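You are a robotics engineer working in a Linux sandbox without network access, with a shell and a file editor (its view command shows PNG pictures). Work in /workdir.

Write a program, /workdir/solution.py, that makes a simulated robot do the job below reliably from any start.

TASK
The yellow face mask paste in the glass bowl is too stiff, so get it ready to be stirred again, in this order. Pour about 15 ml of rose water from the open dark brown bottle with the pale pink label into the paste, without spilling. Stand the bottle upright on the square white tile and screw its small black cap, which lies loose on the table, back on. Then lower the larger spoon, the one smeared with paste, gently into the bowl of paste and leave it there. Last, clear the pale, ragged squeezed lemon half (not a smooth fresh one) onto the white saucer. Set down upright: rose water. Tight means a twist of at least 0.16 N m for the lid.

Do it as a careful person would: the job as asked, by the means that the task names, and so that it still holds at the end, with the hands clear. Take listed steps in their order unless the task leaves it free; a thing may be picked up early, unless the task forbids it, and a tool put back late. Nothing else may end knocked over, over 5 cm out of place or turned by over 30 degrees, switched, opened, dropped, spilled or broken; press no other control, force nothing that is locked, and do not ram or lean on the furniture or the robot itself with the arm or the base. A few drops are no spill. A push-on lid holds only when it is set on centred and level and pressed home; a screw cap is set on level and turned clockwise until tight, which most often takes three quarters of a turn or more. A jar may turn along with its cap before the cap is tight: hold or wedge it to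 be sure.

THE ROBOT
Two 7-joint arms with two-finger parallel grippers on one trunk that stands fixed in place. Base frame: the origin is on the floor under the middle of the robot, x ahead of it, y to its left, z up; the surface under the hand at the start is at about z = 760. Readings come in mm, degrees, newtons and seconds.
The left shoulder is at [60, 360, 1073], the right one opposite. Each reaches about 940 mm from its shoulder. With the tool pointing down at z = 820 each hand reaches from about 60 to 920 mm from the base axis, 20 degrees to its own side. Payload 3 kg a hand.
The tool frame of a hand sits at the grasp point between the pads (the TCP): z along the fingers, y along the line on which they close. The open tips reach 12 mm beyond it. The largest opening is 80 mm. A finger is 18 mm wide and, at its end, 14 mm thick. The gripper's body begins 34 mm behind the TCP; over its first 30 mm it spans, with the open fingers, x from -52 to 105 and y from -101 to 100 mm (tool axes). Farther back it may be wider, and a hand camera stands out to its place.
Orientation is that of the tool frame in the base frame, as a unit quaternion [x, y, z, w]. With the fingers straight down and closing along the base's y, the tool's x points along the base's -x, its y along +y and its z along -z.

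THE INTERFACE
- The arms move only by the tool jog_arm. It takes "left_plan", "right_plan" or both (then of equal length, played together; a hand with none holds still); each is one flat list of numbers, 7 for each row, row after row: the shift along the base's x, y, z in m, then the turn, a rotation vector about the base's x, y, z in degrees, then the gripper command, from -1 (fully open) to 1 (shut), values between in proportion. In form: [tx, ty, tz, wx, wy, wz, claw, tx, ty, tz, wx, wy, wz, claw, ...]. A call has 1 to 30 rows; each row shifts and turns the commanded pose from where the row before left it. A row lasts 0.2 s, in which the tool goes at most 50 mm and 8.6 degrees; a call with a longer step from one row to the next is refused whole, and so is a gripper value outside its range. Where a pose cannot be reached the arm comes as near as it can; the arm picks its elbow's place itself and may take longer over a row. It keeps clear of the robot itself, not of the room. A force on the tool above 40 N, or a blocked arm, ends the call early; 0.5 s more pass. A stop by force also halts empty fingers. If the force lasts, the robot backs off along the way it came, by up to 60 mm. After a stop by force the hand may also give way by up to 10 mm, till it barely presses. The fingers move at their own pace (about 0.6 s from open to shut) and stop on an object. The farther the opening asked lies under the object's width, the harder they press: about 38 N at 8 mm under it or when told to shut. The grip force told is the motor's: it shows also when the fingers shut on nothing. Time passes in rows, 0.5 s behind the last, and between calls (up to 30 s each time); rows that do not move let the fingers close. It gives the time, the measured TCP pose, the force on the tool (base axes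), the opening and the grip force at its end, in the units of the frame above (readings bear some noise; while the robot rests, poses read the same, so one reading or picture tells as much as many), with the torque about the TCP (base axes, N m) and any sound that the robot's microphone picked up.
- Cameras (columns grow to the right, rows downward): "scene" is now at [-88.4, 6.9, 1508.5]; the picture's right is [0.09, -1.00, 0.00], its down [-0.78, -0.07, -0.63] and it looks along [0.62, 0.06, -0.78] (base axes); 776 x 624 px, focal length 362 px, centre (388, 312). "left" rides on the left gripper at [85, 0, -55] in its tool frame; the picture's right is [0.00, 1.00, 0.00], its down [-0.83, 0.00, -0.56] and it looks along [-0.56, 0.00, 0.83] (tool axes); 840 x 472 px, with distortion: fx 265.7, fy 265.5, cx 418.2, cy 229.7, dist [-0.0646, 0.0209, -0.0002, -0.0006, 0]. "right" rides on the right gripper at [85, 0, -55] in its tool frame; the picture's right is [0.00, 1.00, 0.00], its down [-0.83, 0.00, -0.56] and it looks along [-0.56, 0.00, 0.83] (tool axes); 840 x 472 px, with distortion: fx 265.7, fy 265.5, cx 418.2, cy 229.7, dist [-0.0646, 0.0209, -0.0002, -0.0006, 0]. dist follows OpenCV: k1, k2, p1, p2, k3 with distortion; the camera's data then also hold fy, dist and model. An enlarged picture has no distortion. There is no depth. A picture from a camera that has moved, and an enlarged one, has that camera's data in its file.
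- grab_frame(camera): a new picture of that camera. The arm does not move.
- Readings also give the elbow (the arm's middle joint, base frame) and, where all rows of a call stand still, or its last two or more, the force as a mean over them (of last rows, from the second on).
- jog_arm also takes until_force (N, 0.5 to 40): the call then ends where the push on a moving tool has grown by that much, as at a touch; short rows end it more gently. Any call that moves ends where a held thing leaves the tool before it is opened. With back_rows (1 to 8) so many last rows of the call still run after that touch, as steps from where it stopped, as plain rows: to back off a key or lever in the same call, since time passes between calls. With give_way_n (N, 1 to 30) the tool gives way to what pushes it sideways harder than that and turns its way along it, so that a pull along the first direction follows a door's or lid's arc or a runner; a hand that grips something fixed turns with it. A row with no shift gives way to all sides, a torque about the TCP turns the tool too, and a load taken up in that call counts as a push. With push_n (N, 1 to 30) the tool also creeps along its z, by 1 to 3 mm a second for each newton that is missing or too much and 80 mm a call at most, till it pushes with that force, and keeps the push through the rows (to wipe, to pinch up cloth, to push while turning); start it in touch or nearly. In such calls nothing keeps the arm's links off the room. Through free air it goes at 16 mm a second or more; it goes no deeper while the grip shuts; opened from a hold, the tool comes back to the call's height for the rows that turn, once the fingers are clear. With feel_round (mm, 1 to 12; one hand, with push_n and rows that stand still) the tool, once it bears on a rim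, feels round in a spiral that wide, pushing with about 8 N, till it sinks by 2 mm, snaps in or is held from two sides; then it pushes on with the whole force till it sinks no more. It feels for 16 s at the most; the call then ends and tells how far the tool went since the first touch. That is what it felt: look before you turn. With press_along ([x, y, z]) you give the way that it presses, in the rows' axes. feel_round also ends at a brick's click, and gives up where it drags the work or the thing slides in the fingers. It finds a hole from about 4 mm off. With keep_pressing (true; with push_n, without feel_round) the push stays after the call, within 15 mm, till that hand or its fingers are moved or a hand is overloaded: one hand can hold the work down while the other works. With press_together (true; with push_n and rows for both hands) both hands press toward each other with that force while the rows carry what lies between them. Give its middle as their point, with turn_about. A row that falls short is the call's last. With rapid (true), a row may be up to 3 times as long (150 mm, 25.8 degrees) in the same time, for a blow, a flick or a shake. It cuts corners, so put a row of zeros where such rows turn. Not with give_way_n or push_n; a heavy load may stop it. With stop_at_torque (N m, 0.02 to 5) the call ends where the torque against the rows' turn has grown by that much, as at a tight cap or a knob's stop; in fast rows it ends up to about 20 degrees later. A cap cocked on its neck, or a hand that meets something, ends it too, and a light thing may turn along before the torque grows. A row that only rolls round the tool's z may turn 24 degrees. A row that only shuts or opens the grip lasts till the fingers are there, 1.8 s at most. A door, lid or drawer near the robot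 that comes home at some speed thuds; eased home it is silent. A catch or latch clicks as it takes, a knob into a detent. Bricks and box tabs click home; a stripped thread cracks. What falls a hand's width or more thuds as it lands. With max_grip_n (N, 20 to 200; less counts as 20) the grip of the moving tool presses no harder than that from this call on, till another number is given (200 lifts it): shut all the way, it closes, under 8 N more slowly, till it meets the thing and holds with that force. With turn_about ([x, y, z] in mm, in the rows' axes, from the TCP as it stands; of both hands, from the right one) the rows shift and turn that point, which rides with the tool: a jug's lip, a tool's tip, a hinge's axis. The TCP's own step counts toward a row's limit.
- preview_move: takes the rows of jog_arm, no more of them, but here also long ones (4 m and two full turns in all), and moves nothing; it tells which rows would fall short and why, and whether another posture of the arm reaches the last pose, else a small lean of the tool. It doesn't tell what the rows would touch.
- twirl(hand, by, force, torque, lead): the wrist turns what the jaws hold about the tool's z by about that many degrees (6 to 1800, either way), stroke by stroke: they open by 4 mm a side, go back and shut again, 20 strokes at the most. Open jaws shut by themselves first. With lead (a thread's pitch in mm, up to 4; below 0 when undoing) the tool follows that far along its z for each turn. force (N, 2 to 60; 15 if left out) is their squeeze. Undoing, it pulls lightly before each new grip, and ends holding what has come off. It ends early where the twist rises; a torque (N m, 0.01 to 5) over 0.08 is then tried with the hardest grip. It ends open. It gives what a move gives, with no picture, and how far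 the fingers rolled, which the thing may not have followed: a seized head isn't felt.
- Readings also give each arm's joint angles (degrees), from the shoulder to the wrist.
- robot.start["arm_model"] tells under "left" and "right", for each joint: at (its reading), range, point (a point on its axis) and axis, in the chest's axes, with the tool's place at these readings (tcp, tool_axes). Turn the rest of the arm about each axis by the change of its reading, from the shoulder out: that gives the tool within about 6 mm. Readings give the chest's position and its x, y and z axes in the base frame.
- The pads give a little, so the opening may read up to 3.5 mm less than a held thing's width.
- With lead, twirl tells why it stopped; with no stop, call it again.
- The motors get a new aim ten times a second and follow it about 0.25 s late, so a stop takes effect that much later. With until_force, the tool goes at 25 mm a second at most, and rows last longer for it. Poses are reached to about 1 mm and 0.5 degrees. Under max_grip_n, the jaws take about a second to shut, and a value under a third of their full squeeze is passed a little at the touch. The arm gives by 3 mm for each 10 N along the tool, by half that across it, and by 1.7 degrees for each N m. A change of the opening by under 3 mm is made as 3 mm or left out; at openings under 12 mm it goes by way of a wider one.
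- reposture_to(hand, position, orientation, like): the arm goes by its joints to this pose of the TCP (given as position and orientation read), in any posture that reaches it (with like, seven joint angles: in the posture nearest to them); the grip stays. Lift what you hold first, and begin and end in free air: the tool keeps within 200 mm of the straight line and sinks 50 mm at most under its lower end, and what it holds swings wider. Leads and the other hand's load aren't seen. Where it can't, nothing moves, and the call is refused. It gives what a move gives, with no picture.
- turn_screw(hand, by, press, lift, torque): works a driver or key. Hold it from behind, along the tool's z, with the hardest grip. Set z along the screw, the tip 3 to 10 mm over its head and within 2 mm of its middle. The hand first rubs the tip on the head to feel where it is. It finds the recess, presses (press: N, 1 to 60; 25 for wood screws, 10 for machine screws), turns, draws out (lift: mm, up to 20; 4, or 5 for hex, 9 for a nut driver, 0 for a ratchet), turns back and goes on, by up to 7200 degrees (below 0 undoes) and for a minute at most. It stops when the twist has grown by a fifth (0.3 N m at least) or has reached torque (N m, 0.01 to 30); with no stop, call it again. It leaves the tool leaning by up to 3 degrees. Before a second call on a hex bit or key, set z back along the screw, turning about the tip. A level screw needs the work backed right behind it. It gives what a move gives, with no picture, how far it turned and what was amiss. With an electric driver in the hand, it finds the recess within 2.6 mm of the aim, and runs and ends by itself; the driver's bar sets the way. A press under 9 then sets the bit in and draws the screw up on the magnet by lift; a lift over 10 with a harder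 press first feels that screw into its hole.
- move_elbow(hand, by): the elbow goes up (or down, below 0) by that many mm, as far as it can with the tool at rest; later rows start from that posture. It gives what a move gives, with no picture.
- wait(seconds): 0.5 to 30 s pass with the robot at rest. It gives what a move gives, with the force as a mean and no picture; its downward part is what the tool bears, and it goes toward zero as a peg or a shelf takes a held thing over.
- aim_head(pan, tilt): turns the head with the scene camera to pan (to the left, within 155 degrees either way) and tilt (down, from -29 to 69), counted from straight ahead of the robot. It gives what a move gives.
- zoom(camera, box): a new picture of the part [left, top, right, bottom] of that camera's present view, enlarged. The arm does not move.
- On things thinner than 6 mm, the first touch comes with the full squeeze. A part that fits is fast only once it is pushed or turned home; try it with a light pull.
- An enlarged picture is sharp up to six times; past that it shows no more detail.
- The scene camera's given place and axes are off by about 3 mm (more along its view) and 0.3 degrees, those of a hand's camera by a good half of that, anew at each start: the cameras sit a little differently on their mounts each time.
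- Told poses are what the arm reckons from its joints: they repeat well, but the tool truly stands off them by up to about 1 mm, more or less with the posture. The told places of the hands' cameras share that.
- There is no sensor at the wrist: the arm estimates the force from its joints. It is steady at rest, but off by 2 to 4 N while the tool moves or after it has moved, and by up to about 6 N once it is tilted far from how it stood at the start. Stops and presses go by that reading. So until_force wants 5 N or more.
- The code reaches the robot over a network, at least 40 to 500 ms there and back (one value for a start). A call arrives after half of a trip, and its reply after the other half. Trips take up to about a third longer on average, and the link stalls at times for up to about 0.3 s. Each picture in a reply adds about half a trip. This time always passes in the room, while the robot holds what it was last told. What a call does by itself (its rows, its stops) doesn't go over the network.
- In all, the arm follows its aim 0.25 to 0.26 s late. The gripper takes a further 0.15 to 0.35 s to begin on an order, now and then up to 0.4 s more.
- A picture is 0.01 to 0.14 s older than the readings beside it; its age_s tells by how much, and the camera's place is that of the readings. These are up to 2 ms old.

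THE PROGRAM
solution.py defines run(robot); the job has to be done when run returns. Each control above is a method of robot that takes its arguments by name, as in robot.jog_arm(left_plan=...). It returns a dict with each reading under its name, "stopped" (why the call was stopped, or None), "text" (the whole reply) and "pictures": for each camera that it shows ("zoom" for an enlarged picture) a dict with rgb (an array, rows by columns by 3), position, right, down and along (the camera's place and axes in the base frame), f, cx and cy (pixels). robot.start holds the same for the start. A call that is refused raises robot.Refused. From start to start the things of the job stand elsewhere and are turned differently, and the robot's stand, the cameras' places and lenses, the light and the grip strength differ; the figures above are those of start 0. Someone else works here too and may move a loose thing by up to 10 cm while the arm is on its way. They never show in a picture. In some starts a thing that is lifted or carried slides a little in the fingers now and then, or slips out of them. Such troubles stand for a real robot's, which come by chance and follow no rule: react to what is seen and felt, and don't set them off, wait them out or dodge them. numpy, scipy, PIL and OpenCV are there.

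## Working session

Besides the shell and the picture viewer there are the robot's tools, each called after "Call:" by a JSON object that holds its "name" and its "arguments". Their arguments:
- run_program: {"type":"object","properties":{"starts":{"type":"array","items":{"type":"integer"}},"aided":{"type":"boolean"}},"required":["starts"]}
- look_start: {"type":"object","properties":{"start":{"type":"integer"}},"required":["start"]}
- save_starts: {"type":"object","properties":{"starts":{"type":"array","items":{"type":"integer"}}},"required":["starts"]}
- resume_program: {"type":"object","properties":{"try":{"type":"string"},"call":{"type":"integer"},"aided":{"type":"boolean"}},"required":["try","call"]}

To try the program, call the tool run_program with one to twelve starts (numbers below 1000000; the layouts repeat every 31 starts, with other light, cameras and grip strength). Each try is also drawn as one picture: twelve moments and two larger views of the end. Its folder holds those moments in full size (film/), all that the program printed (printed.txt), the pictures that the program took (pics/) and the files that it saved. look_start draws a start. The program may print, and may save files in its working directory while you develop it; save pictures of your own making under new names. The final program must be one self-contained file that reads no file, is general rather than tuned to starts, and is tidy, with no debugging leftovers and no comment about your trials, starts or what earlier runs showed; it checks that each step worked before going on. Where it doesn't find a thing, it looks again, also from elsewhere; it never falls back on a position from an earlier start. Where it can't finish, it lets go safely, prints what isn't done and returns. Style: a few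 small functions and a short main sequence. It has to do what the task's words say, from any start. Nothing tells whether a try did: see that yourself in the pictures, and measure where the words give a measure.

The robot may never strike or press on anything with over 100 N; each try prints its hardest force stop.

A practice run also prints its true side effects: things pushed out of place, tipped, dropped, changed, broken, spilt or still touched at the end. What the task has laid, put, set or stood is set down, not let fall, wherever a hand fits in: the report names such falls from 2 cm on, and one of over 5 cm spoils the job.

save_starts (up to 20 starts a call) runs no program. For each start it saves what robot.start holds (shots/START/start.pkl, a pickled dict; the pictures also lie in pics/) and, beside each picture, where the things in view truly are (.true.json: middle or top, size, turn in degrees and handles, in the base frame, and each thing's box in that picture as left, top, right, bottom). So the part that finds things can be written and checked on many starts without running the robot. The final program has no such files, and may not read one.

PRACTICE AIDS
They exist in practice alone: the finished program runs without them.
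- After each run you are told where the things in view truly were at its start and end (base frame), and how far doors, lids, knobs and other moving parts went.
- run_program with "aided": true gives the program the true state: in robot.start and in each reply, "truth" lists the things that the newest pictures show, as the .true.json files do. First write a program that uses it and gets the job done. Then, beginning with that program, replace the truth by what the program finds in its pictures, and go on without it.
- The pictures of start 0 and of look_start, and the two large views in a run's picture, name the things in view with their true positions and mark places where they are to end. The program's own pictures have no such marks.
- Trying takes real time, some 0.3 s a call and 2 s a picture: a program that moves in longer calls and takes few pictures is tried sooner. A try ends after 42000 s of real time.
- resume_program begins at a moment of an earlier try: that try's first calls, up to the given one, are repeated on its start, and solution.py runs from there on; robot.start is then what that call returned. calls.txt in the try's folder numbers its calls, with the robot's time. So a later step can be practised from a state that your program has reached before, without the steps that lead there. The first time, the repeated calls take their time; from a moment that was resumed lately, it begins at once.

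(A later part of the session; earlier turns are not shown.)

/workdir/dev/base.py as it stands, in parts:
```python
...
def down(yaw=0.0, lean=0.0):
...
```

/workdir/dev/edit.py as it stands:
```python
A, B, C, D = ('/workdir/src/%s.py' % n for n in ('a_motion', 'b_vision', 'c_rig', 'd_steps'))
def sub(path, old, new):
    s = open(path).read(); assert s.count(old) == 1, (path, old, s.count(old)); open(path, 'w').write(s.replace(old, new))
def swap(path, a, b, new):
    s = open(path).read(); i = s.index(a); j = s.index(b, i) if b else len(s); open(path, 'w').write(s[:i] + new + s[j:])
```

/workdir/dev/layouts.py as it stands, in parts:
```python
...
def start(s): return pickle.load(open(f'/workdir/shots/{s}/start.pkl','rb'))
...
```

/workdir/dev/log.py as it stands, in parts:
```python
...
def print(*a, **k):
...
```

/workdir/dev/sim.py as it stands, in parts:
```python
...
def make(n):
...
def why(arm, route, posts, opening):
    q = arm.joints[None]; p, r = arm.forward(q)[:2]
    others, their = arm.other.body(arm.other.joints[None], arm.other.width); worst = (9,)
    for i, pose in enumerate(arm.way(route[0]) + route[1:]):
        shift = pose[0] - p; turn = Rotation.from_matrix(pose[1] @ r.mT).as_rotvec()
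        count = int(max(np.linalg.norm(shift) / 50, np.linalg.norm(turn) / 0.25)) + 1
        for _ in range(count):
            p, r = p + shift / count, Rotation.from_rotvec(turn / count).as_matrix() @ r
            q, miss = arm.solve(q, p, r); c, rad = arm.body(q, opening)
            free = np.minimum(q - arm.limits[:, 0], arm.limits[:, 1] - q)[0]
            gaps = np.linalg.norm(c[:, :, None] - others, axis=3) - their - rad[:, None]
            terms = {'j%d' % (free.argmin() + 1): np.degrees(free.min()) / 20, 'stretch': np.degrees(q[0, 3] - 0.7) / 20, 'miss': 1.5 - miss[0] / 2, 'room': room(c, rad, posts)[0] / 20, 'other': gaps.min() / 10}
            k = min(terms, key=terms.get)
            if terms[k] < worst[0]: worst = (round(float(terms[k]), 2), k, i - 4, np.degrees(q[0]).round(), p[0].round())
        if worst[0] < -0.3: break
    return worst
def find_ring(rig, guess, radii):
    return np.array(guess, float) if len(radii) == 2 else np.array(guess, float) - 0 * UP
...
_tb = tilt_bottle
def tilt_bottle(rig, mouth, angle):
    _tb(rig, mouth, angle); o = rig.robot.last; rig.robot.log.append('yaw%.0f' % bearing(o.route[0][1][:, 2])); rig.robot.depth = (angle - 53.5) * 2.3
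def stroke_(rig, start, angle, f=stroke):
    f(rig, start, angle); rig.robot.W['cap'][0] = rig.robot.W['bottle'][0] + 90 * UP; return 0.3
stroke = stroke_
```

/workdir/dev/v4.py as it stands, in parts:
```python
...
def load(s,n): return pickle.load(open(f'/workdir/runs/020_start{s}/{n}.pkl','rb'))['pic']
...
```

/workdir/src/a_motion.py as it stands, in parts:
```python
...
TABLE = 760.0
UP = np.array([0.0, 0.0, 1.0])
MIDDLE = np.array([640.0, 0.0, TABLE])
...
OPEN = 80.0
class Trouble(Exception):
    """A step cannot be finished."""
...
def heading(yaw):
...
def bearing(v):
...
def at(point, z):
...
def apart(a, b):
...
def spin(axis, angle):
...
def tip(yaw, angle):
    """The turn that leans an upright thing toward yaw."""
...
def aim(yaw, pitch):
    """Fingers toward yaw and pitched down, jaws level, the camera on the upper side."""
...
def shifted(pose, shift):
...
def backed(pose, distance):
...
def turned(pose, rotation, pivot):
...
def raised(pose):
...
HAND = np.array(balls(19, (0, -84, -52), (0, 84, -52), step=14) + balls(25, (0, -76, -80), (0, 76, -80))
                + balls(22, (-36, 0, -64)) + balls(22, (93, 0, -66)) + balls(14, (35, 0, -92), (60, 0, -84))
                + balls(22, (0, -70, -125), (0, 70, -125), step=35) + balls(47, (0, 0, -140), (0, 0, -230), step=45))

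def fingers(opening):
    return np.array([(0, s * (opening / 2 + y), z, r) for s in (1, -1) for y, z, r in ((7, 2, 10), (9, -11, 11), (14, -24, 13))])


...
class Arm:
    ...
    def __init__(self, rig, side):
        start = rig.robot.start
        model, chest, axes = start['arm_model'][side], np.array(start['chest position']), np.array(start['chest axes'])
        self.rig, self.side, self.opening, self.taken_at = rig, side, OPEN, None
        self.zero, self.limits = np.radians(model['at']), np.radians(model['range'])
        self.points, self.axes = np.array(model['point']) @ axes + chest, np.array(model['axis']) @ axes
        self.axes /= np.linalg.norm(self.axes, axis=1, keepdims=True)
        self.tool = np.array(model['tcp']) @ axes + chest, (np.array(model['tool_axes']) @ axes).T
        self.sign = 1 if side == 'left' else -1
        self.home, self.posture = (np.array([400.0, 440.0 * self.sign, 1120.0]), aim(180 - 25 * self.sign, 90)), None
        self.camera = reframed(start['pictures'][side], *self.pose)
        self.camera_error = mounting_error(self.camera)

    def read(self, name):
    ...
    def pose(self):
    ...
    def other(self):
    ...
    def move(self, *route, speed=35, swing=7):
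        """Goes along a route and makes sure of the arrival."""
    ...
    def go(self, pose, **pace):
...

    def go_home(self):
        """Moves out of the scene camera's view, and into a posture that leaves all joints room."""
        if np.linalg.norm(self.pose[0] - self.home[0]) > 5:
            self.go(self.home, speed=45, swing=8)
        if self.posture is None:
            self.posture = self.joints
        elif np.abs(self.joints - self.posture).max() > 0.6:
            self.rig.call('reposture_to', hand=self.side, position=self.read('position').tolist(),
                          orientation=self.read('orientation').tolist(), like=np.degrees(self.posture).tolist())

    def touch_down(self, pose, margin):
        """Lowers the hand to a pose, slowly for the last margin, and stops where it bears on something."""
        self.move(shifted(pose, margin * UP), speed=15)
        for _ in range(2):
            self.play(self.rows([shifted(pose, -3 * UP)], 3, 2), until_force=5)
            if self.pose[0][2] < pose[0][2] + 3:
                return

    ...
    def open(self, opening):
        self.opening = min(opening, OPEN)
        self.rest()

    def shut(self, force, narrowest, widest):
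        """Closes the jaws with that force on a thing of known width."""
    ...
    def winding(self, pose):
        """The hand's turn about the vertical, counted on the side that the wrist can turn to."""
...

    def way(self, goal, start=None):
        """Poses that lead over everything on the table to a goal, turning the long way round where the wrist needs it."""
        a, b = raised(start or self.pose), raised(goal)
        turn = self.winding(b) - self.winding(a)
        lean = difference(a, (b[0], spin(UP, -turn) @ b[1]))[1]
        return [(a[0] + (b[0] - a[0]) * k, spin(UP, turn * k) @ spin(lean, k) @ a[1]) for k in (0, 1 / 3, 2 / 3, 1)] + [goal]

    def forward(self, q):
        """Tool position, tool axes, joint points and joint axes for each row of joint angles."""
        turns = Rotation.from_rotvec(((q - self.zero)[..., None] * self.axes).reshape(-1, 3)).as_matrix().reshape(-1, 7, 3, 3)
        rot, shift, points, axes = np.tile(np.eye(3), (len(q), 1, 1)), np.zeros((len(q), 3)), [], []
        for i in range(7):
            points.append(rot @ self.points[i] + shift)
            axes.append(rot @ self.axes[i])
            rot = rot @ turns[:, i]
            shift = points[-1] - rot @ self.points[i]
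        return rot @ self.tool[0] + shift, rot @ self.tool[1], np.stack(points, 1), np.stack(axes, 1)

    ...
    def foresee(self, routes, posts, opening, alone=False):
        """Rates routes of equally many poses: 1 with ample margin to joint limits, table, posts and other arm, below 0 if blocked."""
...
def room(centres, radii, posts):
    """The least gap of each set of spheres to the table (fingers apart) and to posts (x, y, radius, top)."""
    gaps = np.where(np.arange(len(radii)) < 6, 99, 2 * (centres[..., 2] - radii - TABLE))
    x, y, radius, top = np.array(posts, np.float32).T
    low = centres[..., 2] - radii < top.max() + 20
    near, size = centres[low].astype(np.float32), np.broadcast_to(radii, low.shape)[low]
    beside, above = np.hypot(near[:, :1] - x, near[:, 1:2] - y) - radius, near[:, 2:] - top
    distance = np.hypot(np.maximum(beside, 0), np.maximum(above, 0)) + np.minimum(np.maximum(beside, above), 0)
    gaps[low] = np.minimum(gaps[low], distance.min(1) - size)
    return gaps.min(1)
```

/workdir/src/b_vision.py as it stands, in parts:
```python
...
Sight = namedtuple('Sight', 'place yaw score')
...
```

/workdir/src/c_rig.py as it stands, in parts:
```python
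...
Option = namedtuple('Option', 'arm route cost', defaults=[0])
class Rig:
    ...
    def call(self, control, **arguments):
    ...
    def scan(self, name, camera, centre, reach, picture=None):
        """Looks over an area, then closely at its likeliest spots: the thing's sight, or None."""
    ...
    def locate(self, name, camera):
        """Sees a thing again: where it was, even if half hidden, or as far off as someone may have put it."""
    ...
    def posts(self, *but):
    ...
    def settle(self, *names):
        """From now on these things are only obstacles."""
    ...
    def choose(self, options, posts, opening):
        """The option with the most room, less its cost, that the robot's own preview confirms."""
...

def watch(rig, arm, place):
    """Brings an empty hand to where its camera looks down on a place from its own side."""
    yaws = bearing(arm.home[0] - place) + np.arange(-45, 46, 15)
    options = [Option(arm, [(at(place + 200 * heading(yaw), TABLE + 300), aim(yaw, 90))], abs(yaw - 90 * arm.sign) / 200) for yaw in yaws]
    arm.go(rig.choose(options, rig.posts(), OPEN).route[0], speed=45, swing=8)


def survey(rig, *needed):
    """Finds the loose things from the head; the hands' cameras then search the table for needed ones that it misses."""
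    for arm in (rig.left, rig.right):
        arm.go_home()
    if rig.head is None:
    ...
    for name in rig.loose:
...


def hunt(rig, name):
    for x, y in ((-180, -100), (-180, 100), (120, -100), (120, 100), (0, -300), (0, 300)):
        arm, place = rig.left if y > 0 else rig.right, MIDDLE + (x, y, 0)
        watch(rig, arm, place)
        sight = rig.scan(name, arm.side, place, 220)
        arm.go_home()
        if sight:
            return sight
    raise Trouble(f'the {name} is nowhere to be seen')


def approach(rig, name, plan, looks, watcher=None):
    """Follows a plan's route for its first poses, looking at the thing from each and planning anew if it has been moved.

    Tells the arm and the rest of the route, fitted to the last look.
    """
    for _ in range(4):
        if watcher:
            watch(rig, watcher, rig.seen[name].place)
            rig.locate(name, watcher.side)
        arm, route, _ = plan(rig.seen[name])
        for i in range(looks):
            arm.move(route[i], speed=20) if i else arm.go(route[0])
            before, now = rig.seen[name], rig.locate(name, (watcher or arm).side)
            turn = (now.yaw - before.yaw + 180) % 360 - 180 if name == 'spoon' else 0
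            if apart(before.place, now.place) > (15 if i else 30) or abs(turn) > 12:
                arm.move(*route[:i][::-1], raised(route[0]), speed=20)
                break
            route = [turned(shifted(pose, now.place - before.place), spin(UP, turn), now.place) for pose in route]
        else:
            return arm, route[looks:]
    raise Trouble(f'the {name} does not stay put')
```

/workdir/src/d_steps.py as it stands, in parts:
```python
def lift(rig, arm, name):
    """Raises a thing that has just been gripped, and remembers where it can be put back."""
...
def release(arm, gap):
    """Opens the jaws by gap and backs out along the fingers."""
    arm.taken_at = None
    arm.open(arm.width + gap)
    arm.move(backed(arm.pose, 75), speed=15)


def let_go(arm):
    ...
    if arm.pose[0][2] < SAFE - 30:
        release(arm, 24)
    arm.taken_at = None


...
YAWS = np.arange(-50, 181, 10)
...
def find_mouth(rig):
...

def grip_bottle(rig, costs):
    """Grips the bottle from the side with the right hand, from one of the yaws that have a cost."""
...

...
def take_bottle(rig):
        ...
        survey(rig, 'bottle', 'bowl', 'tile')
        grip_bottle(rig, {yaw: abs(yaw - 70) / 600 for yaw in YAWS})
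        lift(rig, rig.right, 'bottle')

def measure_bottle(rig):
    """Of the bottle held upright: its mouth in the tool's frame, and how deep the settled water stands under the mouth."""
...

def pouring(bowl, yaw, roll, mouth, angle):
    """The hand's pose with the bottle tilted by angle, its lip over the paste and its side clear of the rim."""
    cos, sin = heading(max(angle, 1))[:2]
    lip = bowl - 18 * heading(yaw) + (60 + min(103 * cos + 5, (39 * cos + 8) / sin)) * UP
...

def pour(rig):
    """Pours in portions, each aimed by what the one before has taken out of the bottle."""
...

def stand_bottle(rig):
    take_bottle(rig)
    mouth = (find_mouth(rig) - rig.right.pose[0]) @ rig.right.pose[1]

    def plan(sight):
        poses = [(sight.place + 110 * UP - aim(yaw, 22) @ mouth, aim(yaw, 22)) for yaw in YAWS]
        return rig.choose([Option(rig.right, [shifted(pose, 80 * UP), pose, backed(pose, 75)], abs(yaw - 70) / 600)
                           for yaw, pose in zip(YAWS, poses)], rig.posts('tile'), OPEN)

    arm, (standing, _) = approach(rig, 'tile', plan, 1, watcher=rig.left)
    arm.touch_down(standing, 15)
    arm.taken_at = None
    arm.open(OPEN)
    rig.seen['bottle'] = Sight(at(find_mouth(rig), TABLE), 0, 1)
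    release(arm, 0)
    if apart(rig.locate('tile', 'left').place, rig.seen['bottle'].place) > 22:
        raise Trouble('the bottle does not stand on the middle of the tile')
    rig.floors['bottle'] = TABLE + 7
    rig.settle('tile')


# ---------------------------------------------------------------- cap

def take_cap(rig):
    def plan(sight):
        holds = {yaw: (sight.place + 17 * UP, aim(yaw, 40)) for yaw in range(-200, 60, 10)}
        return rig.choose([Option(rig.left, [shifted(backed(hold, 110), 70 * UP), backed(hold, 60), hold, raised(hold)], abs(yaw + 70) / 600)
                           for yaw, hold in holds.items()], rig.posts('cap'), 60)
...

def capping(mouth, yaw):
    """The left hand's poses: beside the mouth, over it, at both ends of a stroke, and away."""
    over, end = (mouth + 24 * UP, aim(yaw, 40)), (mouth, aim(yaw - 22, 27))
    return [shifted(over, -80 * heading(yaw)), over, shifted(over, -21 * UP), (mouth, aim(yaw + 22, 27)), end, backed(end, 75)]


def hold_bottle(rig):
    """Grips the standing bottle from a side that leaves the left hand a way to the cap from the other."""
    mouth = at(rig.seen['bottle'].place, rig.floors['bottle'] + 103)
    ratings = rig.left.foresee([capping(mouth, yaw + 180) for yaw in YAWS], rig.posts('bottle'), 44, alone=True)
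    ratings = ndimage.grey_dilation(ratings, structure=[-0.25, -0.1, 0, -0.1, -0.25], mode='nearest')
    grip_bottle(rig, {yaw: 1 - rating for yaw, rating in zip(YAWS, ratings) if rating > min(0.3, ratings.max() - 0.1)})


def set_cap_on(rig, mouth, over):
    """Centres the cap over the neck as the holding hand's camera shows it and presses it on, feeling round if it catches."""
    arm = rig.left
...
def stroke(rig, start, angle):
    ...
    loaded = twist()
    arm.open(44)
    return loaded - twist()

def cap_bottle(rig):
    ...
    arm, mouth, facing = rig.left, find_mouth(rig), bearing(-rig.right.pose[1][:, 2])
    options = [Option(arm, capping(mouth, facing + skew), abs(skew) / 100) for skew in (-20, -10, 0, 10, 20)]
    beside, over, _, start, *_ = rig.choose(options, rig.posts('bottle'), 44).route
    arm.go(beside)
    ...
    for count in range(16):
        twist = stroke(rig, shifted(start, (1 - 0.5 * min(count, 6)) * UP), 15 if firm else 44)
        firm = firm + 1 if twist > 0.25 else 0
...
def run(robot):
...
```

```bash
cd /workdir && python - <<'EOF'
exec(open('/workdir/dev/edit.py').read())
swap(A, '    def way(self', '    def forward', '''    def way(self, goal, start=None):
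        """Poses that lead over everything on the table to a goal. A wide turn is made at middle reach with the fingers down."""
        a, b = raised(start or self.pose), raised(goal)
        yaws = np.linspace(self.winding(a), self.winding(b), 3)
        if self.level or np.ptp(yaws) < 45:
            return [a, a, b, b, b, goal]
        spots = np.linspace(a[0], b[0], 5)[1:4]
        outward = (spots - self.points[0]) * (1, 1, 0)
        reach = np.linalg.norm(outward, axis=1, keepdims=True)
        spots += outward * (reach.clip(380, 680) / reach - 1)
        return [a, *((spot, aim(yaw, 90)) for spot, yaw in zip(spots, yaws)), b, goal]

''')
sub(A, "self.rig, self.side, self.opening, self.taken_at = rig, side, OPEN, None", "self.rig, self.side, self.opening, self.taken_at, self.level = rig, side, OPEN, None, False")
swap(C, 'def watch', 'def survey', '''def watch(rig, arm, place, distance):
    """Brings an empty hand to where its camera looks down on a place from its own side, from at least that far off."""
    options = [Option(arm, [(at(place + far * heading(yaw), TABLE + 340), aim(yaw, 70 + far / 10))], abs(yaw - 110 * arm.sign) / 200 + far / 400)
               for yaw in bearing(arm.home[0] - place) + np.arange(-45, 46, 15) for far in distance + np.array([0, 80, 160])]
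    arm.go(rig.choose(options, rig.posts(), OPEN).route[0], speed=45, swing=8)


''')
sub(C, "        watch(rig, arm, place)\n", "        watch(rig, arm, place, 200)\n")
sub(C, "watch(rig, watcher, rig.seen[name].place)", "watch(rig, watcher, rig.seen[name].place, 350)")
EOF
cat > dev/s7.py <<'EOF'
exec(open('/workdir/dev/sim.py').read())
Y = np.arange(-140, 220, 10)
def bar(r): return ''.join('#' if x > 0.8 else '+' if x > 0.4 else '.' if x > 0.05 else ' ' for x in r)
print('   ', *['%-36s|' % ''.join('%-6d' % y for y in Y[::6])] * 4)
mouth = np.array([49.5, 0, -19.5])
for n in range(31):
    rig = make(n); survey(rig); R = rig.right; S = rig.seen
    g = R.foresee([[shifted(backed(h, 80), 110 * UP), backed(h, 80), h] for h in [(S['bottle'].place + 50 * UP, aim(y, 22)) for y in Y]], rig.posts('bottle'), 80, alone=True)
    p = [R.foresee([[pouring(S['bowl'].place, y - roll, roll, mouth, a) for a in (0, 30, 60, 86)] for y in Y], rig.posts('bottle'), 42, alone=True) for roll in (0, -20, -40, -60, 20, 40, 60)]
    t = R.foresee([[shifted(h, 80 * UP), h, backed(h, 75)] for h in [(S['tile'].place + 57 * UP, aim(y, 22)) for y in Y]], rig.posts('bottle', 'tile'), 80, alone=True)
    c = rig.left.foresee([capping(S['tile'].place + 110 * UP, y + 180) for y in Y], rig.posts('bottle', 'tile', 'cap'), 44, alone=True)
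    print('%2d ' % n, *[bar(x) + '|' for x in (g, np.max(p, 0), t, c)], 'roll0 %.1f' % max(p[0].max(), -1))
EOF
python dev/s7.py
```

```text
    -140  -80   -20   40    100   160   | -140  -80   -20   40    100   160   | -140  -80   -20   40    100   160   | -140  -80   -20   40    100   160   |
 0  +..   ..+###+ .      .+#############|        ######         ++#           |    .##########        .#####+       |                       .        +##  | roll0 1.0
 1     ###########       +#######       |          ++++++       .+            |    .+##########       .+#######+    | ##+                ###+        .####| roll0 -0.4
 2   .###########+      .+#######+      |          ++++++       .+            |    ++##########       .+#######+    | ##                 ###.        +####| roll0 -0.3
 3  ##++..+####++.        .+############|         ######        .++           | .#############       .+#########.   |                     #+         ####+| roll0 1.0
 4       +#######+       +..+.          |          +++++.       .++           |   .###########        +#######      |                      +         #### | roll0 0.7
 5       .########        +####+        |           .+++..       .            | #######++..               .#########|                  ###         +######| roll0 -1.0
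 6    ...########+.      .+.....        |    .+########+        ++###+        | ########++...        ..+############|                   ##         .######| roll0 1.0
 7        #####+##+       .+++#.        |           +++...      .             |    +#########+        +#####.       |                            .   ##.  | roll0 -1.0
 8        .+#######        +#####       |           .+++..      .             | ##########+++.       +##############|                     +.        +###+ | roll0 -1.0
 9        #######+++       +#####+      |          .+++++       +             | ###########++.       .+#############|                    .+.        +#### | roll0 -1.0
10        ......         ...            |   +##########        .+#####.       | +++++#####++.       .+..##+++++.    |                           .   ##    | roll0 1.0
11  ####++++++.               +#########|       +######.        .+#+          | ##########++ .        ..+###########| #####          ######+.       +#####| roll0 1.0
12         ..++++#        +#++          |          ++++++.      .+            |        ########        .+###        | #.                   ++.        +###| roll0 -0.4
13        ++###++++       .####.        |         +#######        .++##       |    +###########       .+#######     | #                   #+         +####| roll0 1.0
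14    ++.++##++++..      .######+++.+   |     .##########        ++####.      | ##########++...       .++###########| ##+             +####+.       +#####| roll0 1.0
15  ##.    +###++.       .+#############|          +++++.       .+            |     +#########        +####.        |                                 +   | roll0 0.3
16  ##########++              ##########|            +++...                   |       #######         .###          |                             +   .   | roll0 -1.0
17        ..+#####+       .####         |          .+++++.      .+.           | ############++.      .+#############|                    +#.        .#####| roll0 0.1
18         ##++###+           .         |    +#########.       .++###+        | #######++...          .#############|                     .        .###   | roll0 1.0
19          +##++....       .#####      |      .#######.        .+##+         | ########++...              +########|                   ##+.       .#####.| roll0 1.0
20           ########       +###        |        .######        .+#           |    ##########        .+####.        |                                     | roll0 1.0
21  ##########++           ++###########|         .######        .+++         |     ##########        .#####+       |                       .        +##. | roll0 1.0
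22        ########.        +#+#+        |       +#######         ++##+        | ############+        +##############|                               ##+   | roll0 1.0
23        .++####        .##            |            ......                   |    ###########        +######+      |                      +.        +##+ | roll0 -1.0
24  #+++++####+++       .##########.  .+|        .++++++       .+.            |    +##########        .######.      |                      +.        +### | roll0 0.5
25  .+#########+.           .+####+.    |       +######+        .+##          | ++########+...+       .+#########++.| ##                +##+.        #####| roll0 1.0
26       .########+       .#####        |             ....                    | +############+        ++#######.    |                      .        .##+  | roll0 -1.0
27  +++.    .+++          .+####++++++++|     +########+       .++###+        | .#############+       +######...+...| +                  +#+         #####| roll0 1.0
28         .  .+##          .           |        .#####.       .+#            | #########++..       .  .+###########|                           .   #.    | roll0 0.9
29     .+++++++++#       .+#####+       |        +######        .+##          |    .+##########       .+#######.    | ##                 +##.        .####| roll0 1.0
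30   +#+#######+++      .+########+.    |      .########        .+###         | #########+++.        .++############| #                .###+        +#####| roll0 1.0
```

```bash
cd /workdir && cat > dev/s8.py <<'EOF'
exec(open('/workdir/dev/sim.py').read())
def spheres(pose, opening):
    parts = np.vstack([fingers(opening), HAND]); return pose[0] + parts[:, :3] @ pose[1].T, parts[:, 3]
cr, rr = spheres((np.array([0, 0, 50.]), aim(0, 22)), 42)
print('skew      ', *['%4d' % s for s in range(0, 130, 10)])
for flip in (0, 180):
  for pitch in (20, 27, 35, 40, 45, 50, 55, 60):
    out = []
    for skew in range(0, 130, 10):
        cl, rl = spheres((np.array([0, 0, 101.]), aim(180 + skew, pitch) @ spin(UP, flip)), 44)
        out.append('%4.0f' % (np.linalg.norm(cl[:, None] - cr, axis=2) - rl[:, None] - rr).min())
    print('flip %3d p%d' % (flip, pitch), *out)
Y = np.arange(-140, 220, 10)
def bar(r): return ''.join('#' if x > 0.8 else '+' if x > 0.4 else '.' if x > 0.05 else ' ' for x in r)
print('   ', *['%-36s|' % ''.join('%-6d' % y for y in Y[::6])] * 4)
for n in range(31):
    rig = make(n); survey(rig); R = rig.right; S = rig.seen; m = S['tile'].place + 110 * UP
    t = R.foresee([[shifted(backed(h, 80), 110 * UP), backed(h, 80), h] for h in [(S['tile'].place + 57 * UP, aim(y, 22)) for y in Y]], rig.posts('bottle', 'tile'), 80, alone=True)
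    c = [rig.left.foresee([[backed((m, aim(y + 180, p) @ spin(UP, f)), 80), (m, aim(y + 180 + s, p) @ spin(UP, f)), (m, aim(y + 180 - s, p) @ spin(UP, f))] for y in Y], rig.posts('bottle', 'tile', 'cap'), 44, alone=True) for p, f, s in ((40, 0, 0), (40, 0, 20), (30, 180, 20))]
    print('%2d ' % n, *[bar(x) + '|' for x in (t, *c)])
EOF
python dev/s8.py; python - <<'EOF'
import pickle; s=pickle.load(open('/workdir/shots/0/start.pkl','rb')); print(s['arm_model']['right']['range'], s['arm_model']['left']['range'])
EOF
```

```text
skew          0   10   20   30   40   50   60   70   80   90  100  110  120
flip   0 p20   23   22   19   16   13   11    3   -3   -4   -5  -12  -24  -30
flip   0 p27   23   21   19   16   13   11    7    2    1    2  -11  -22  -25
flip   0 p35   16   16   16   15   13   10    9    8    7    3  -10  -19  -20
flip   0 p40   12   12   13   13   13   10    9    8    7    3   -9  -16  -19
flip   0 p45    9    9   10   10   11   10    9    8    6    2   -8  -15  -22
flip   0 p50    6    7    7    8   10   10    8    6    2   -2   -9  -18  -24
flip   0 p55    5    5    6    8   10    9    6    2   -2   -6  -12  -20  -24
flip   0 p60    5    5    6    8    8    5    1   -3   -7  -11  -15  -21  -22
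flip 180 p20   23   22   19   16   13   11    3   -3   -4   -5  -12  -24  -30
flip 180 p27   23   21   19   16   13   11    7    2    1    2  -11  -22  -25
flip 180 p35   14   14   14   13   11    9    7    4    1   -2  -10  -19  -28
flip 180 p40    9    9    8    7    6    4    2   -0   -3   -6   -9  -19  -27
flip 180 p45    3    3    3    2    1   -1   -2   -5   -7   -9  -12  -15  -22
flip 180 p50   -2   -2   -3   -3   -4   -5   -7   -8  -10  -12  -14  -18  -24
flip 180 p55   -8   -8   -8   -9   -9  -10  -11  -12  -13  -14  -15  -20  -24
flip 180 p60  -14  -14  -14  -14  -14  -14  -14  -14  -14  -14  -15  -21  -22
    -140  -80   -20   40    100   160   | -140  -80   -20   40    100   160   | -140  -80   -20   40    100   160   | -140  -80   -20   40    100   160   |
 0     .##########       .+#####+       | .                  +#+      ++######|                      +      +..###+ |                      +#        .++  |
 1     .+#########+      .+########+    | ####           .######.       ######| ####           .######.        #####|                 .++++++++       .+  |
 2     ++########++      .+########+    | ###+            #####+.       ######| ###+            +####+.       .#####|                  ++++++++       .+  |
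 3  .+##########++       +##########.   | #.               +###.     ..#######| .                 +##.     .  ######|                    #####.      .++  |
 4     ###########       .+######+      | #                 +##+     .+ ######|                     #+      + #####+|                     +##        .++  |
 5  ########++.               .#########| #+            +#####+.      ########| #+            +#####+       .#######|                +######+       ....  |
 6  #########++.          .+############| #+             #####+.      ########| #.             +####+        #######|                 +######.       ...  |
 7     +##########       .######.       |                     #+     ++######+|                             +####+  |                       +#     ..+++  |
 8  ##########+..        +##############| +                ###+.     . #######|                   +#+.     . +#####.|                    ####+      .+++  |
 9  ##########++..      .+##############| #                ###+.     . #######|                   ##+.     . +######|                   .####+       +++  |
10  +++++####++.       .++..##+++++.    |                    #.     ++######. |                            +####.   |                      +#     ..++.   |
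11  ###########+.          .+###########| #####+.   .+#########+.     +#######| #####+.   .+#########+.      +######|             .##########.            |
12         ########        +####        | ###.              .###+.     . #####| ##.                .##+.     . .####|                     +####+.      +  |
13     +##########+       +########     | ###              ####+.     . ######| ##.              +###+.       .#####|                   +#####+       .+  |
14  ##########++.         .+############| ####         +#######+.      #######| ####         +#######+.      +######|               #########.        ..  |
15      .#########       .+####         |                      +.     ####### |                             +####   |                        +. +   ...   |
16        ########       .+###          |                       .    .######. |                             .###.   |                         +++  . ..   |
17  ###########++..      +##############| #+              .###+.     . #######| +                +##+.     . .######|                   ######       .++  |
18  ########+.            .#############|                  +#+.     ++####### |                    +.     +  ####+  |                    +#+       .+++.  |
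19  #########+.                +########| #              +####+.    . ########| +               +###+.    .  #######|                  ######       ....  |
20     ##########        +#####.        |                            #####+   |                             ##+     |                         ++  ..+     |
21      ##########       .+#####+       | +                  +#+      ++######|                      +      +..###+ |                      +#        .+#  |
22  ##########++.        +##############|                    #.     ++####### |                     .      ++.###   |                      ##.     .+++   |
23     ###########       .+######+      | +                  ##+      ++######|                     ++      +. #### |                     .###  .    .++  |
24     .##########       .+######.      | #                  ##+.     ++######|                     ++.     +  ####+|                     .#### .    .++  |
25  .+########+....      .+##########+..| ###+           +#####+.      +######| ###+           +#####+.       +#####|                 +#######.       ..  |
26  +##########+++        ..#######.    |                    #+.     ++#######|                     +.     ++  ###  |                     .##       .+++  |
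27  .+##########++       .#######+..+.  | ##.             .####+       #######| #+               +###+        ######|                   ######.       ++  |
28  ########++..       ..  .############|                    +.     #######.  |                           .####+    |                      .#+..  .+++    |
29     .+#########+      .+########     | ###+            +#####.       ######| ###.            .#####.        #####|                  .######+       .+  |
30  ##########+..         .+############| ##+           .######.      +#######| ##+           .######.       +######|                .#######+       ...  |
[[-164.0, 164.0], [-99.0, 99.0], [-164.0, 164.0], [6.0, 174.0], [-164.0, 164.0], [-33.0, 179.0], [-209.0, 119.0]] [[-164.0, 164.0], [-99.0, 99.0], [-164.0, 164.0], [6.0, 174.0], [-164.0, 164.0], [-33.0, 179.0], [-209.0, 119.0]]
```

```bash
cd /workdir && python - <<'EOF'
exec(open('/workdir/dev/edit.py').read())
sub(A, '''def fingers(opening):
    return np.array([(0, s * (opening / 2 + y), z, r) for s in (1, -1) for y, z, r in ((7, 2, 10), (9, -11, 11), (14, -24, 13))])
''', '''def fingers(opening, with_bottle):
    pairs = [(0, s * (opening / 2 + y), z, r) for s in (1, -1) for y, z, r in ((7, 2, 10), (9, -11, 11), (14, -24, 13))]
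    return np.array(pairs + [(-30, 0, 12, 20) if with_bottle else pairs[0]])
''')
sub(A, "np.vstack([fingers(opening), HAND])", "np.vstack([fingers(opening, self.has_bottle), HAND])")
sub(A, "np.arange(len(radii)) < 6", "np.arange(len(radii)) < 7")
sub(A, "self.taken_at, self.level =", "self.taken_at, self.has_bottle =")
sub(A, "if self.level or", "if self.has_bottle or")
sub(A, "        self.opening = min(opening, OPEN)\n", "        self.opening, self.taken_at, self.has_bottle = min(opening, OPEN), None, False\n")
swap(A, '    def go_home', '    def touch_down', '''    def go_home(self):
        """Moves out of the scene camera's view, and into a posture that leaves all joints room."""
        if np.linalg.norm(self.pose[0] - self.home[0]) > 5:
            self.move(raised(self.pose))
            if self.posture is None or self.has_bottle or self.foresee([[self.home]], self.rig.posts(), self.width, alone=True) > 0.2:
                self.go(self.home, speed=45, swing=8)
        if self.posture is None:
            self.posture = self.joints
        if not self.has_bottle and (np.abs(self.joints - self.posture).max() > 0.6 or np.linalg.norm(self.pose[0] - self.home[0]) > 20):
            self.rig.call('reposture_to', hand=self.side, position=self.home[0].tolist(),
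                          orientation=Rotation.from_matrix(self.home[1]).as_quat().tolist(), like=np.degrees(self.posture).tolist())

''')
swap(C, 'def watch', 'def survey', '')
swap(C, 'def hunt', None, '''def hunt(rig, name):
    """Searches the table part by part, each from above with the nearer hand's camera."""
    for x, y in ((-180, -100), (-180, 100), (120, -100), (120, 100), (0, -300), (0, 300)):
        arm, place = rig.left if y > 0 else rig.right, MIDDLE + (x, y, 0)
        yaws = bearing(arm.home[0] - place) + np.arange(-45, 46, 15)
        lookouts = [Option(arm, [(at(place + 200 * heading(yaw), TABLE + 300), aim(yaw, 90))]) for yaw in yaws]
        arm.go(rig.choose(lookouts, rig.posts(), OPEN).route[0], speed=45, swing=8)
        sight = rig.scan(name, arm.side, place, 220)
        arm.go_home()
        if sight:
            return sight
    raise Trouble(f'the {name} is nowhere to be seen')


def approach(rig, name, plan, looks):
    """Follows a plan's route for its first poses, looking at the thing from each and planning anew if it has been moved.

    Tells the arm and the rest of the route, fitted to the last look.
    """
    for _ in range(4):
        arm, route, _ = plan(rig.seen[name])
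        for i in range(looks):
            arm.move(route[i], speed=20) if i else arm.go(route[0])
            before, now = rig.seen[name], rig.locate(name, arm.side)
            turn = (now.yaw - before.yaw + 180) % 360 - 180 if name == 'spoon' else 0
            if apart(before.place, now.place) > (15 if i else 30) or abs(turn) > 12:
                arm.move(*route[:i][::-1], raised(route[0]), speed=20)
                break
            route = [turned(shifted(pose, now.place - before.place), spin(UP, turn), now.place) for pose in route]
        else:
            return arm, route[looks:]
    raise Trouble(f'the {name} does not stay put')
''')
sub(D, "    arm.taken_at = None\n    arm.open(arm.width + gap)", "    arm.open(arm.width + gap)")
sub(D, '''        release(arm, 24)
    arm.taken_at = None
''', '''        release(arm, 24)
    arm.open(OPEN)
''')
swap(D, 'YAWS = ', 'def find_ring', '''YAWS = np.arange(50, 410, 10)
DOSE = 15000 / (np.pi * 19.25 ** 2)
MOUTH = 53 * UP @ aim(0, 22)


''')
swap(D, 'def grip_bottle', 'def measure_bottle', '''def grip_bottle(rig, sequels):
    """Grips the bottle from the side with the right hand; sequels tell for each allowed yaw what is to follow, and at what cost."""
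    def plan(sight):
        holds = {yaw: (at(sight.place, rig.floors['bottle'] + 50), aim(yaw, 22)) for yaw in sequels}
        return rig.choose([Option(rig.right, [shifted(backed(hold, 80), 110 * UP), backed(hold, 80), hold, raised(hold), *sequels[yaw].route],
                                  sequels[yaw].cost) for yaw, hold in holds.items()], rig.posts('bottle'), OPEN)

    arm, (hold, *_) = approach(rig, 'bottle', plan, 2)
    arm.move(hold, speed=12)
    arm.move((at(find_mouth(rig), hold[0][2]), hold[1]), speed=4)
    arm.shut(35, 38, 47)


def peeking(place, yaw):
    """The pose from which the hand's camera sees a place past the bottle, which leans too little to run."""
    return at(place - 60 * heading(yaw), TABLE + 150), aim(yaw, 67)


def pouring(bowl, yaw, roll, mouth, angle):
    """The hand's pose with the bottle tilted by angle, its lip over the paste and its side clear of the rim."""
    cos, sin, toward = *heading(angle)[:2], yaw - roll
    lip = bowl - 18 * heading(toward) + (60 + (39 * cos + 8) / sin) * UP
    rotation = tip(toward, angle) @ aim(yaw, 22)
    return lip - tip(toward, angle) @ heading(toward) * 11.5 - rotation @ mouth, rotation


def pourings(rig, mouth, angle, now):
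    """Ways to pour for each yaw and roll of the hand: a look, the tilt and the way back."""
    bowl, options = rig.seen['bowl'].place, []
    for yaw, roll in product(YAWS, range(-60, 61, 20)):
        leaning, low, brim, tilted = (pouring(bowl, yaw, roll, mouth, a) for a in (45, 58, angle - 8, angle))
        leaning, upright = shifted(leaning, 35 * UP), (at(bowl - 25 * heading(yaw), TABLE + 140), aim(yaw, 22))
        options.append(Option(rig.right, [peeking(bowl, yaw), leaning, low, brim, tilted, low, leaning, upright], abs(roll) / 150 + abs(yaw - now) / 400))
    return options


def take_bottle(rig):
    """Picks the bottle up by a grip from which the wrist can go on to pour."""
    if rig.right.has_bottle:
        return
    survey(rig, 'bottle', 'bowl', 'tile')
    routes = [option.route for option in pourings(rig, MOUTH, 86, 0)]
    ratings, sequels = rig.right.foresee(routes, rig.posts('bottle'), 42), {}
    for yaw in YAWS:
        options = pourings(rig, MOUTH, 86, yaw)
        sequels[yaw] = options[np.argmax(ratings - [option.cost for option in options])]
    grip_bottle(rig, sequels)
    rig.right.has_bottle = True
    lift(rig, rig.right, 'bottle')


''')
swap(D, '''def pouring(bowl, yaw, roll, mouth, angle):
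    """The hand's pose with the bottle tilted by angle, its lip over the paste and its side clear of the rim."""
    cos, sin = heading(max''', 'def pour(rig)', '''def tilt_bottle(rig, mouth, angle):
    """Tilts the bottle over the bowl until the flow has ended, and brings it upright again."""
    def plan(_):
        return rig.choose(pourings(rig, mouth, angle, rig.right.winding(rig.right.pose)), rig.posts(), 42)

    arm, (leaning, low, brim, tilted, *back) = approach(rig, 'bowl', plan, 1)
    arm.move(leaning, low, brim, speed=12, swing=3)
    arm.move(tilted, swing=0.8)
    rig.call('wait', seconds=5)
    arm.move(*back, speed=12, swing=4)


''')
swap(D, 'def stand_bottle', 'def take_cap', '''def stand_bottle(rig):
    take_bottle(rig)
    mouth = (find_mouth(rig) - rig.right.pose[0]) @ rig.right.pose[1]

    def plan(sight):
        poses = [(sight.place + 110 * UP - aim(yaw, 22) @ mouth, aim(yaw, 22)) for yaw in YAWS]
        return rig.choose([Option(rig.right, [peeking(sight.place, yaw), shifted(pose, 60 * UP), pose, backed(pose, 75)],
                                  abs(yaw - rig.right.winding(rig.right.pose)) / 400) for yaw, pose in zip(YAWS, poses)], rig.posts('tile'), OPEN)

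    arm, (above, standing, _) = approach(rig, 'tile', plan, 1)
    arm.move(above, speed=15, swing=5)
    arm.touch_down(standing, 15)
    arm.open(OPEN)
    rig.seen['bottle'] = Sight(at(find_mouth(rig), TABLE), 0, 1)
    release(arm, 0)
    arm.move(shifted(arm.pose, 70 * UP))
    if apart(rig.locate('tile', 'right').place, rig.seen['bottle'].place) > 22:
        raise Trouble('the bottle does not stand on the middle of the tile')
    rig.floors['bottle'] = TABLE + 7
    rig.settle('tile')


# ---------------------------------------------------------------- cap

''')
swap(D, 'def capping', 'def set_cap_on', '''def capping(mouth, yaw):
    """The left hand's poses: beside the mouth, over it, at both ends of a stroke, and away."""
    over, end = (mouth + 24 * UP, aim(yaw, 40)), (mouth, aim(yaw - 20, 40))
    return [shifted(over, -80 * heading(yaw)), over, (mouth, aim(yaw + 20, 40)), end, backed(end, 75)]


def hold_bottle(rig):
    """Grips the standing bottle from a side that leaves the left hand a way to the cap from the other."""
    mouth = at(rig.seen['bottle'].place, rig.floors['bottle'] + 103)
    ratings = rig.left.foresee([capping(mouth, yaw + 180) for yaw in YAWS], rig.posts('bottle'), 44, alone=True)
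    ratings = ndimage.grey_dilation(ratings, structure=-np.abs(SKEWS) / 120, mode='wrap')
    grip_bottle(rig, {yaw: Option(rig.right, [], 1 - rating + abs(yaw - 110) / 600)
                      for yaw, rating in zip(YAWS, ratings) if rating > min(0.2, ratings.max() - 0.1)})


''')
sub(D, "abs(skew) / 100) for skew in (-20, -10, 0, 10, 20)]\n    beside, over, _, start, *_ =", "abs(skew) / 120) for skew in SKEWS]\n    beside, over, start, *_ =")
sub(D, "    arm.taken_at = None\n    arm.open(44)\n    firm", "    arm.open(44)\n    firm")
sub(D, "15 if firm else 44", "15 if firm else 40")
sub(D, "def take_cap", "SKEWS = np.arange(-40, 41, 10)\n\n\ndef take_cap")
sub(D, "for yaw in range(-200, 60, 10)}", "for yaw in YAWS}")
sub(D, "abs(yaw + 70) / 600)", "abs(yaw - 350) / 600)")
sub(A, "    x, y, radius, top = np.array(posts, np.float32).T\n", "    x, y, radius, top = np.array([*posts, (0, 0, 0, 0)], np.float32).T\n")
EOF
sed -i 's/fingers(opening), HAND/fingers(opening, False), HAND/' dev/s8.py
python - <<'EOF'
s=open('/workdir/dev/sim.py').read()
s=s.replace("rig.robot.log.append('yaw%.0f' % bearing(o.route[0][1][:, 2]))","rig.robot.log.append('yaw%.0f/c%.1f' % (bearing(o.route[0][1][:, 2]), o.cost))")
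s=s.replace("gaps = np.linalg.norm(c[:, :, None] - others, axis=3) - their - rad[:, None]","pad = rad + 20 * (rad > 40); gaps = np.linalg.norm(c[:, :, None] - others, axis=3) - pad - pad[:, None]")
open('/workdir/dev/sim.py','w').write(s)
EOF
cat > dev/all.sh <<'EOF'
#!/bin/bash
cd /workdir; export OMP_NUM_THREADS=1 OPENBLAS_NUM_THREADS=1
python dev/s5.py 0,1,2,3,4,5,6,7,8,9,10,11,12,13,14,15 $1 > /tmp/a.txt 2>&1 &
python dev/s5.py 16,17,18,19,20,21,22,23,24,25,26,27,28,29,30 $1 > /tmp/b.txt 2>&1; wait; cat /tmp/a.txt /tmp/b.txt
EOF
chmod +x dev/all.sh; time dev/all.sh
```

```text
0 yaw100/c0.0 yaw100/c0.0 cap:l0.86 gb:r0.89 Staking:r0.59 Slay:r0.59 
1 gb:r0.55 tilt:r0.55 yaw90/c0.1 tilt:r0.55 yaw90/c0.1 cap:l0.86 Staking:r0.59 Slay:r0.59 
2 gb:r0.55 tilt:r0.55 yaw-20/c0.1 tilt:r0.55 yaw-20/c0.1 cap:l0.86 
3 gb:r0.96 yaw-50/c0.0 yaw-50/c0.0 cap:l0.86 
4 gb:r0.69 tilt:r0.84 yaw-20/c0.0 tilt:r0.69 yaw-20/c0.0 REPOSTURE right cap:l0.86 REPOSTURE left Llaying:l0.67 Llaying:l0.48 
5 gb:r0.55 tilt:r0.55 yaw-20/c0.1 tilt:r0.55 yaw-20/c0.1 REPOSTURE right cap:l0.86 gb:r0.97 
6 yaw-80/c0.0 yaw-80/c0.0 cap:l0.86 
7 gb:r0.55 tilt:r0.55 yaw-30/c0.1 tilt:r0.55 yaw-30/c0.1 cap:l0.86 cap_bottle:l0.49 
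8 gb:r0.55 tilt:r0.55 yaw-20/c0.1 tilt:r0.55 yaw-20/c0.1 cap:l0.86 cap_bottle:NONE !!there is no free way for the hand REPOSTURE right REPOSTURE left 
9 gb:r0.55 tilt:r0.55 yaw-20/c0.1 tilt:r0.55 yaw-20/c0.1 REPOSTURE right cap:l0.86 Staking:l0.56 Slay:l0.62 REPOSTURE left 
10 gb:r0.24 yaw-80/c0.0 yaw-80/c0.0 cap:l0.86 gb:r0.78 cap_bottle:NONE !!there is no free way for the hand 
11 gb:r0.97 yaw100/c0.1 yaw100/c0.0 cap:l0.86 Slay:l0.98 
12 gb:r0.55 tilt:r0.55 yaw-20/c0.1 tilt:r0.55 yaw-20/c0.1 cap:l0.85 cap_bottle:l0.94 REPOSTURE right Slay:l0.98 REPOSTURE left 
13 yaw-50/c0.0 yaw-50/c0.0 cap:l0.46 
14 yaw120/c0.0 yaw120/c0.0 cap:l0.86 
15 gb:r0.55 tilt:r0.55 yaw90/c0.1 tilt:r0.55 yaw90/c0.1 cap:l0.86 cap_bottle:l0.75 Staking:r0.68 Slay:r0.75 
16 gb:r0.55 tilt:r0.55 yaw-30/c0.2 tilt:r0.55 yaw-30/c0.1 cap:l0.86 cap_bottle:l0.86 
17 gb:r0.55 tilt:r0.55 yaw-20/c0.1 tilt:r0.55 yaw-20/c0.1 REPOSTURE right cap:l0.86 cap_bottle:l0.95 Staking:r0.76 Slay:r0.91 
18 yaw-60/c0.0 yaw-60/c0.0 cap:l0.86 cap_bottle:l0.06 REPOSTURE right 
19 yaw-50/c0.0 yaw-50/c0.0 cap:l0.86 cap_bottle:l0.47 
20 yaw-40/c0.0 yaw-40/c0.0 cap:l0.86 cap_bottle:l0.95 
21 gb:r0.96 tilt:r0.94 yaw110/c0.0 tilt:r0.84 yaw110/c0.0 cap:l0.86 gb:r0.89 cap_bottle:l0.87 
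22 yaw-70/c0.0 yaw-70/c0.0 cap:l0.86 
23 gb:r-0.18 tilt:r0.10 yaw70/c0.3 tilt:r0.10 yaw70/c0.3 cap:l0.86 Slay:r0.98 Llaying:l0.89 Llaying:l0.91 
24 gb:r0.47 tilt:r0.69 yaw-20/c0.1 tilt:r0.50 yaw-20/c0.0 cap:l0.86 
25 gb:r0.97 yaw-70/c0.0 yaw-70/c0.0 cap:l0.86 
26 gb:r-0.18 tilt:r0.10 yaw-10/c0.5 tilt:r0.10 yaw-20/c0.3 stand:r0.98 cap:l0.86 cap_bottle:NONE !!there is no free way for the hand Staking:l0.47 Slay:l0.47 
27 gb:r0.98 yaw110/c0.0 yaw110/c0.0 cap:l0.86 
28 gb:r0.93 yaw-20/c0.0 tilt:r0.92 yaw-20/c0.0 REPOSTURE right cap:l0.86 cap_bottle:l-0.26 Staking:r0.94 Llaying:l0.37 Llaying:l0.21 
29 gb:r0.97 tilt:r0.97 yaw110/c0.0 tilt:r0.98 yaw110/c0.0 cap:l0.86 gb:r0.96 
30 yaw110/c0.0 yaw110/c0.0 cap:l0.86 
real	3m32.949s
user	6m19.356s
sys	0m24.264s
```

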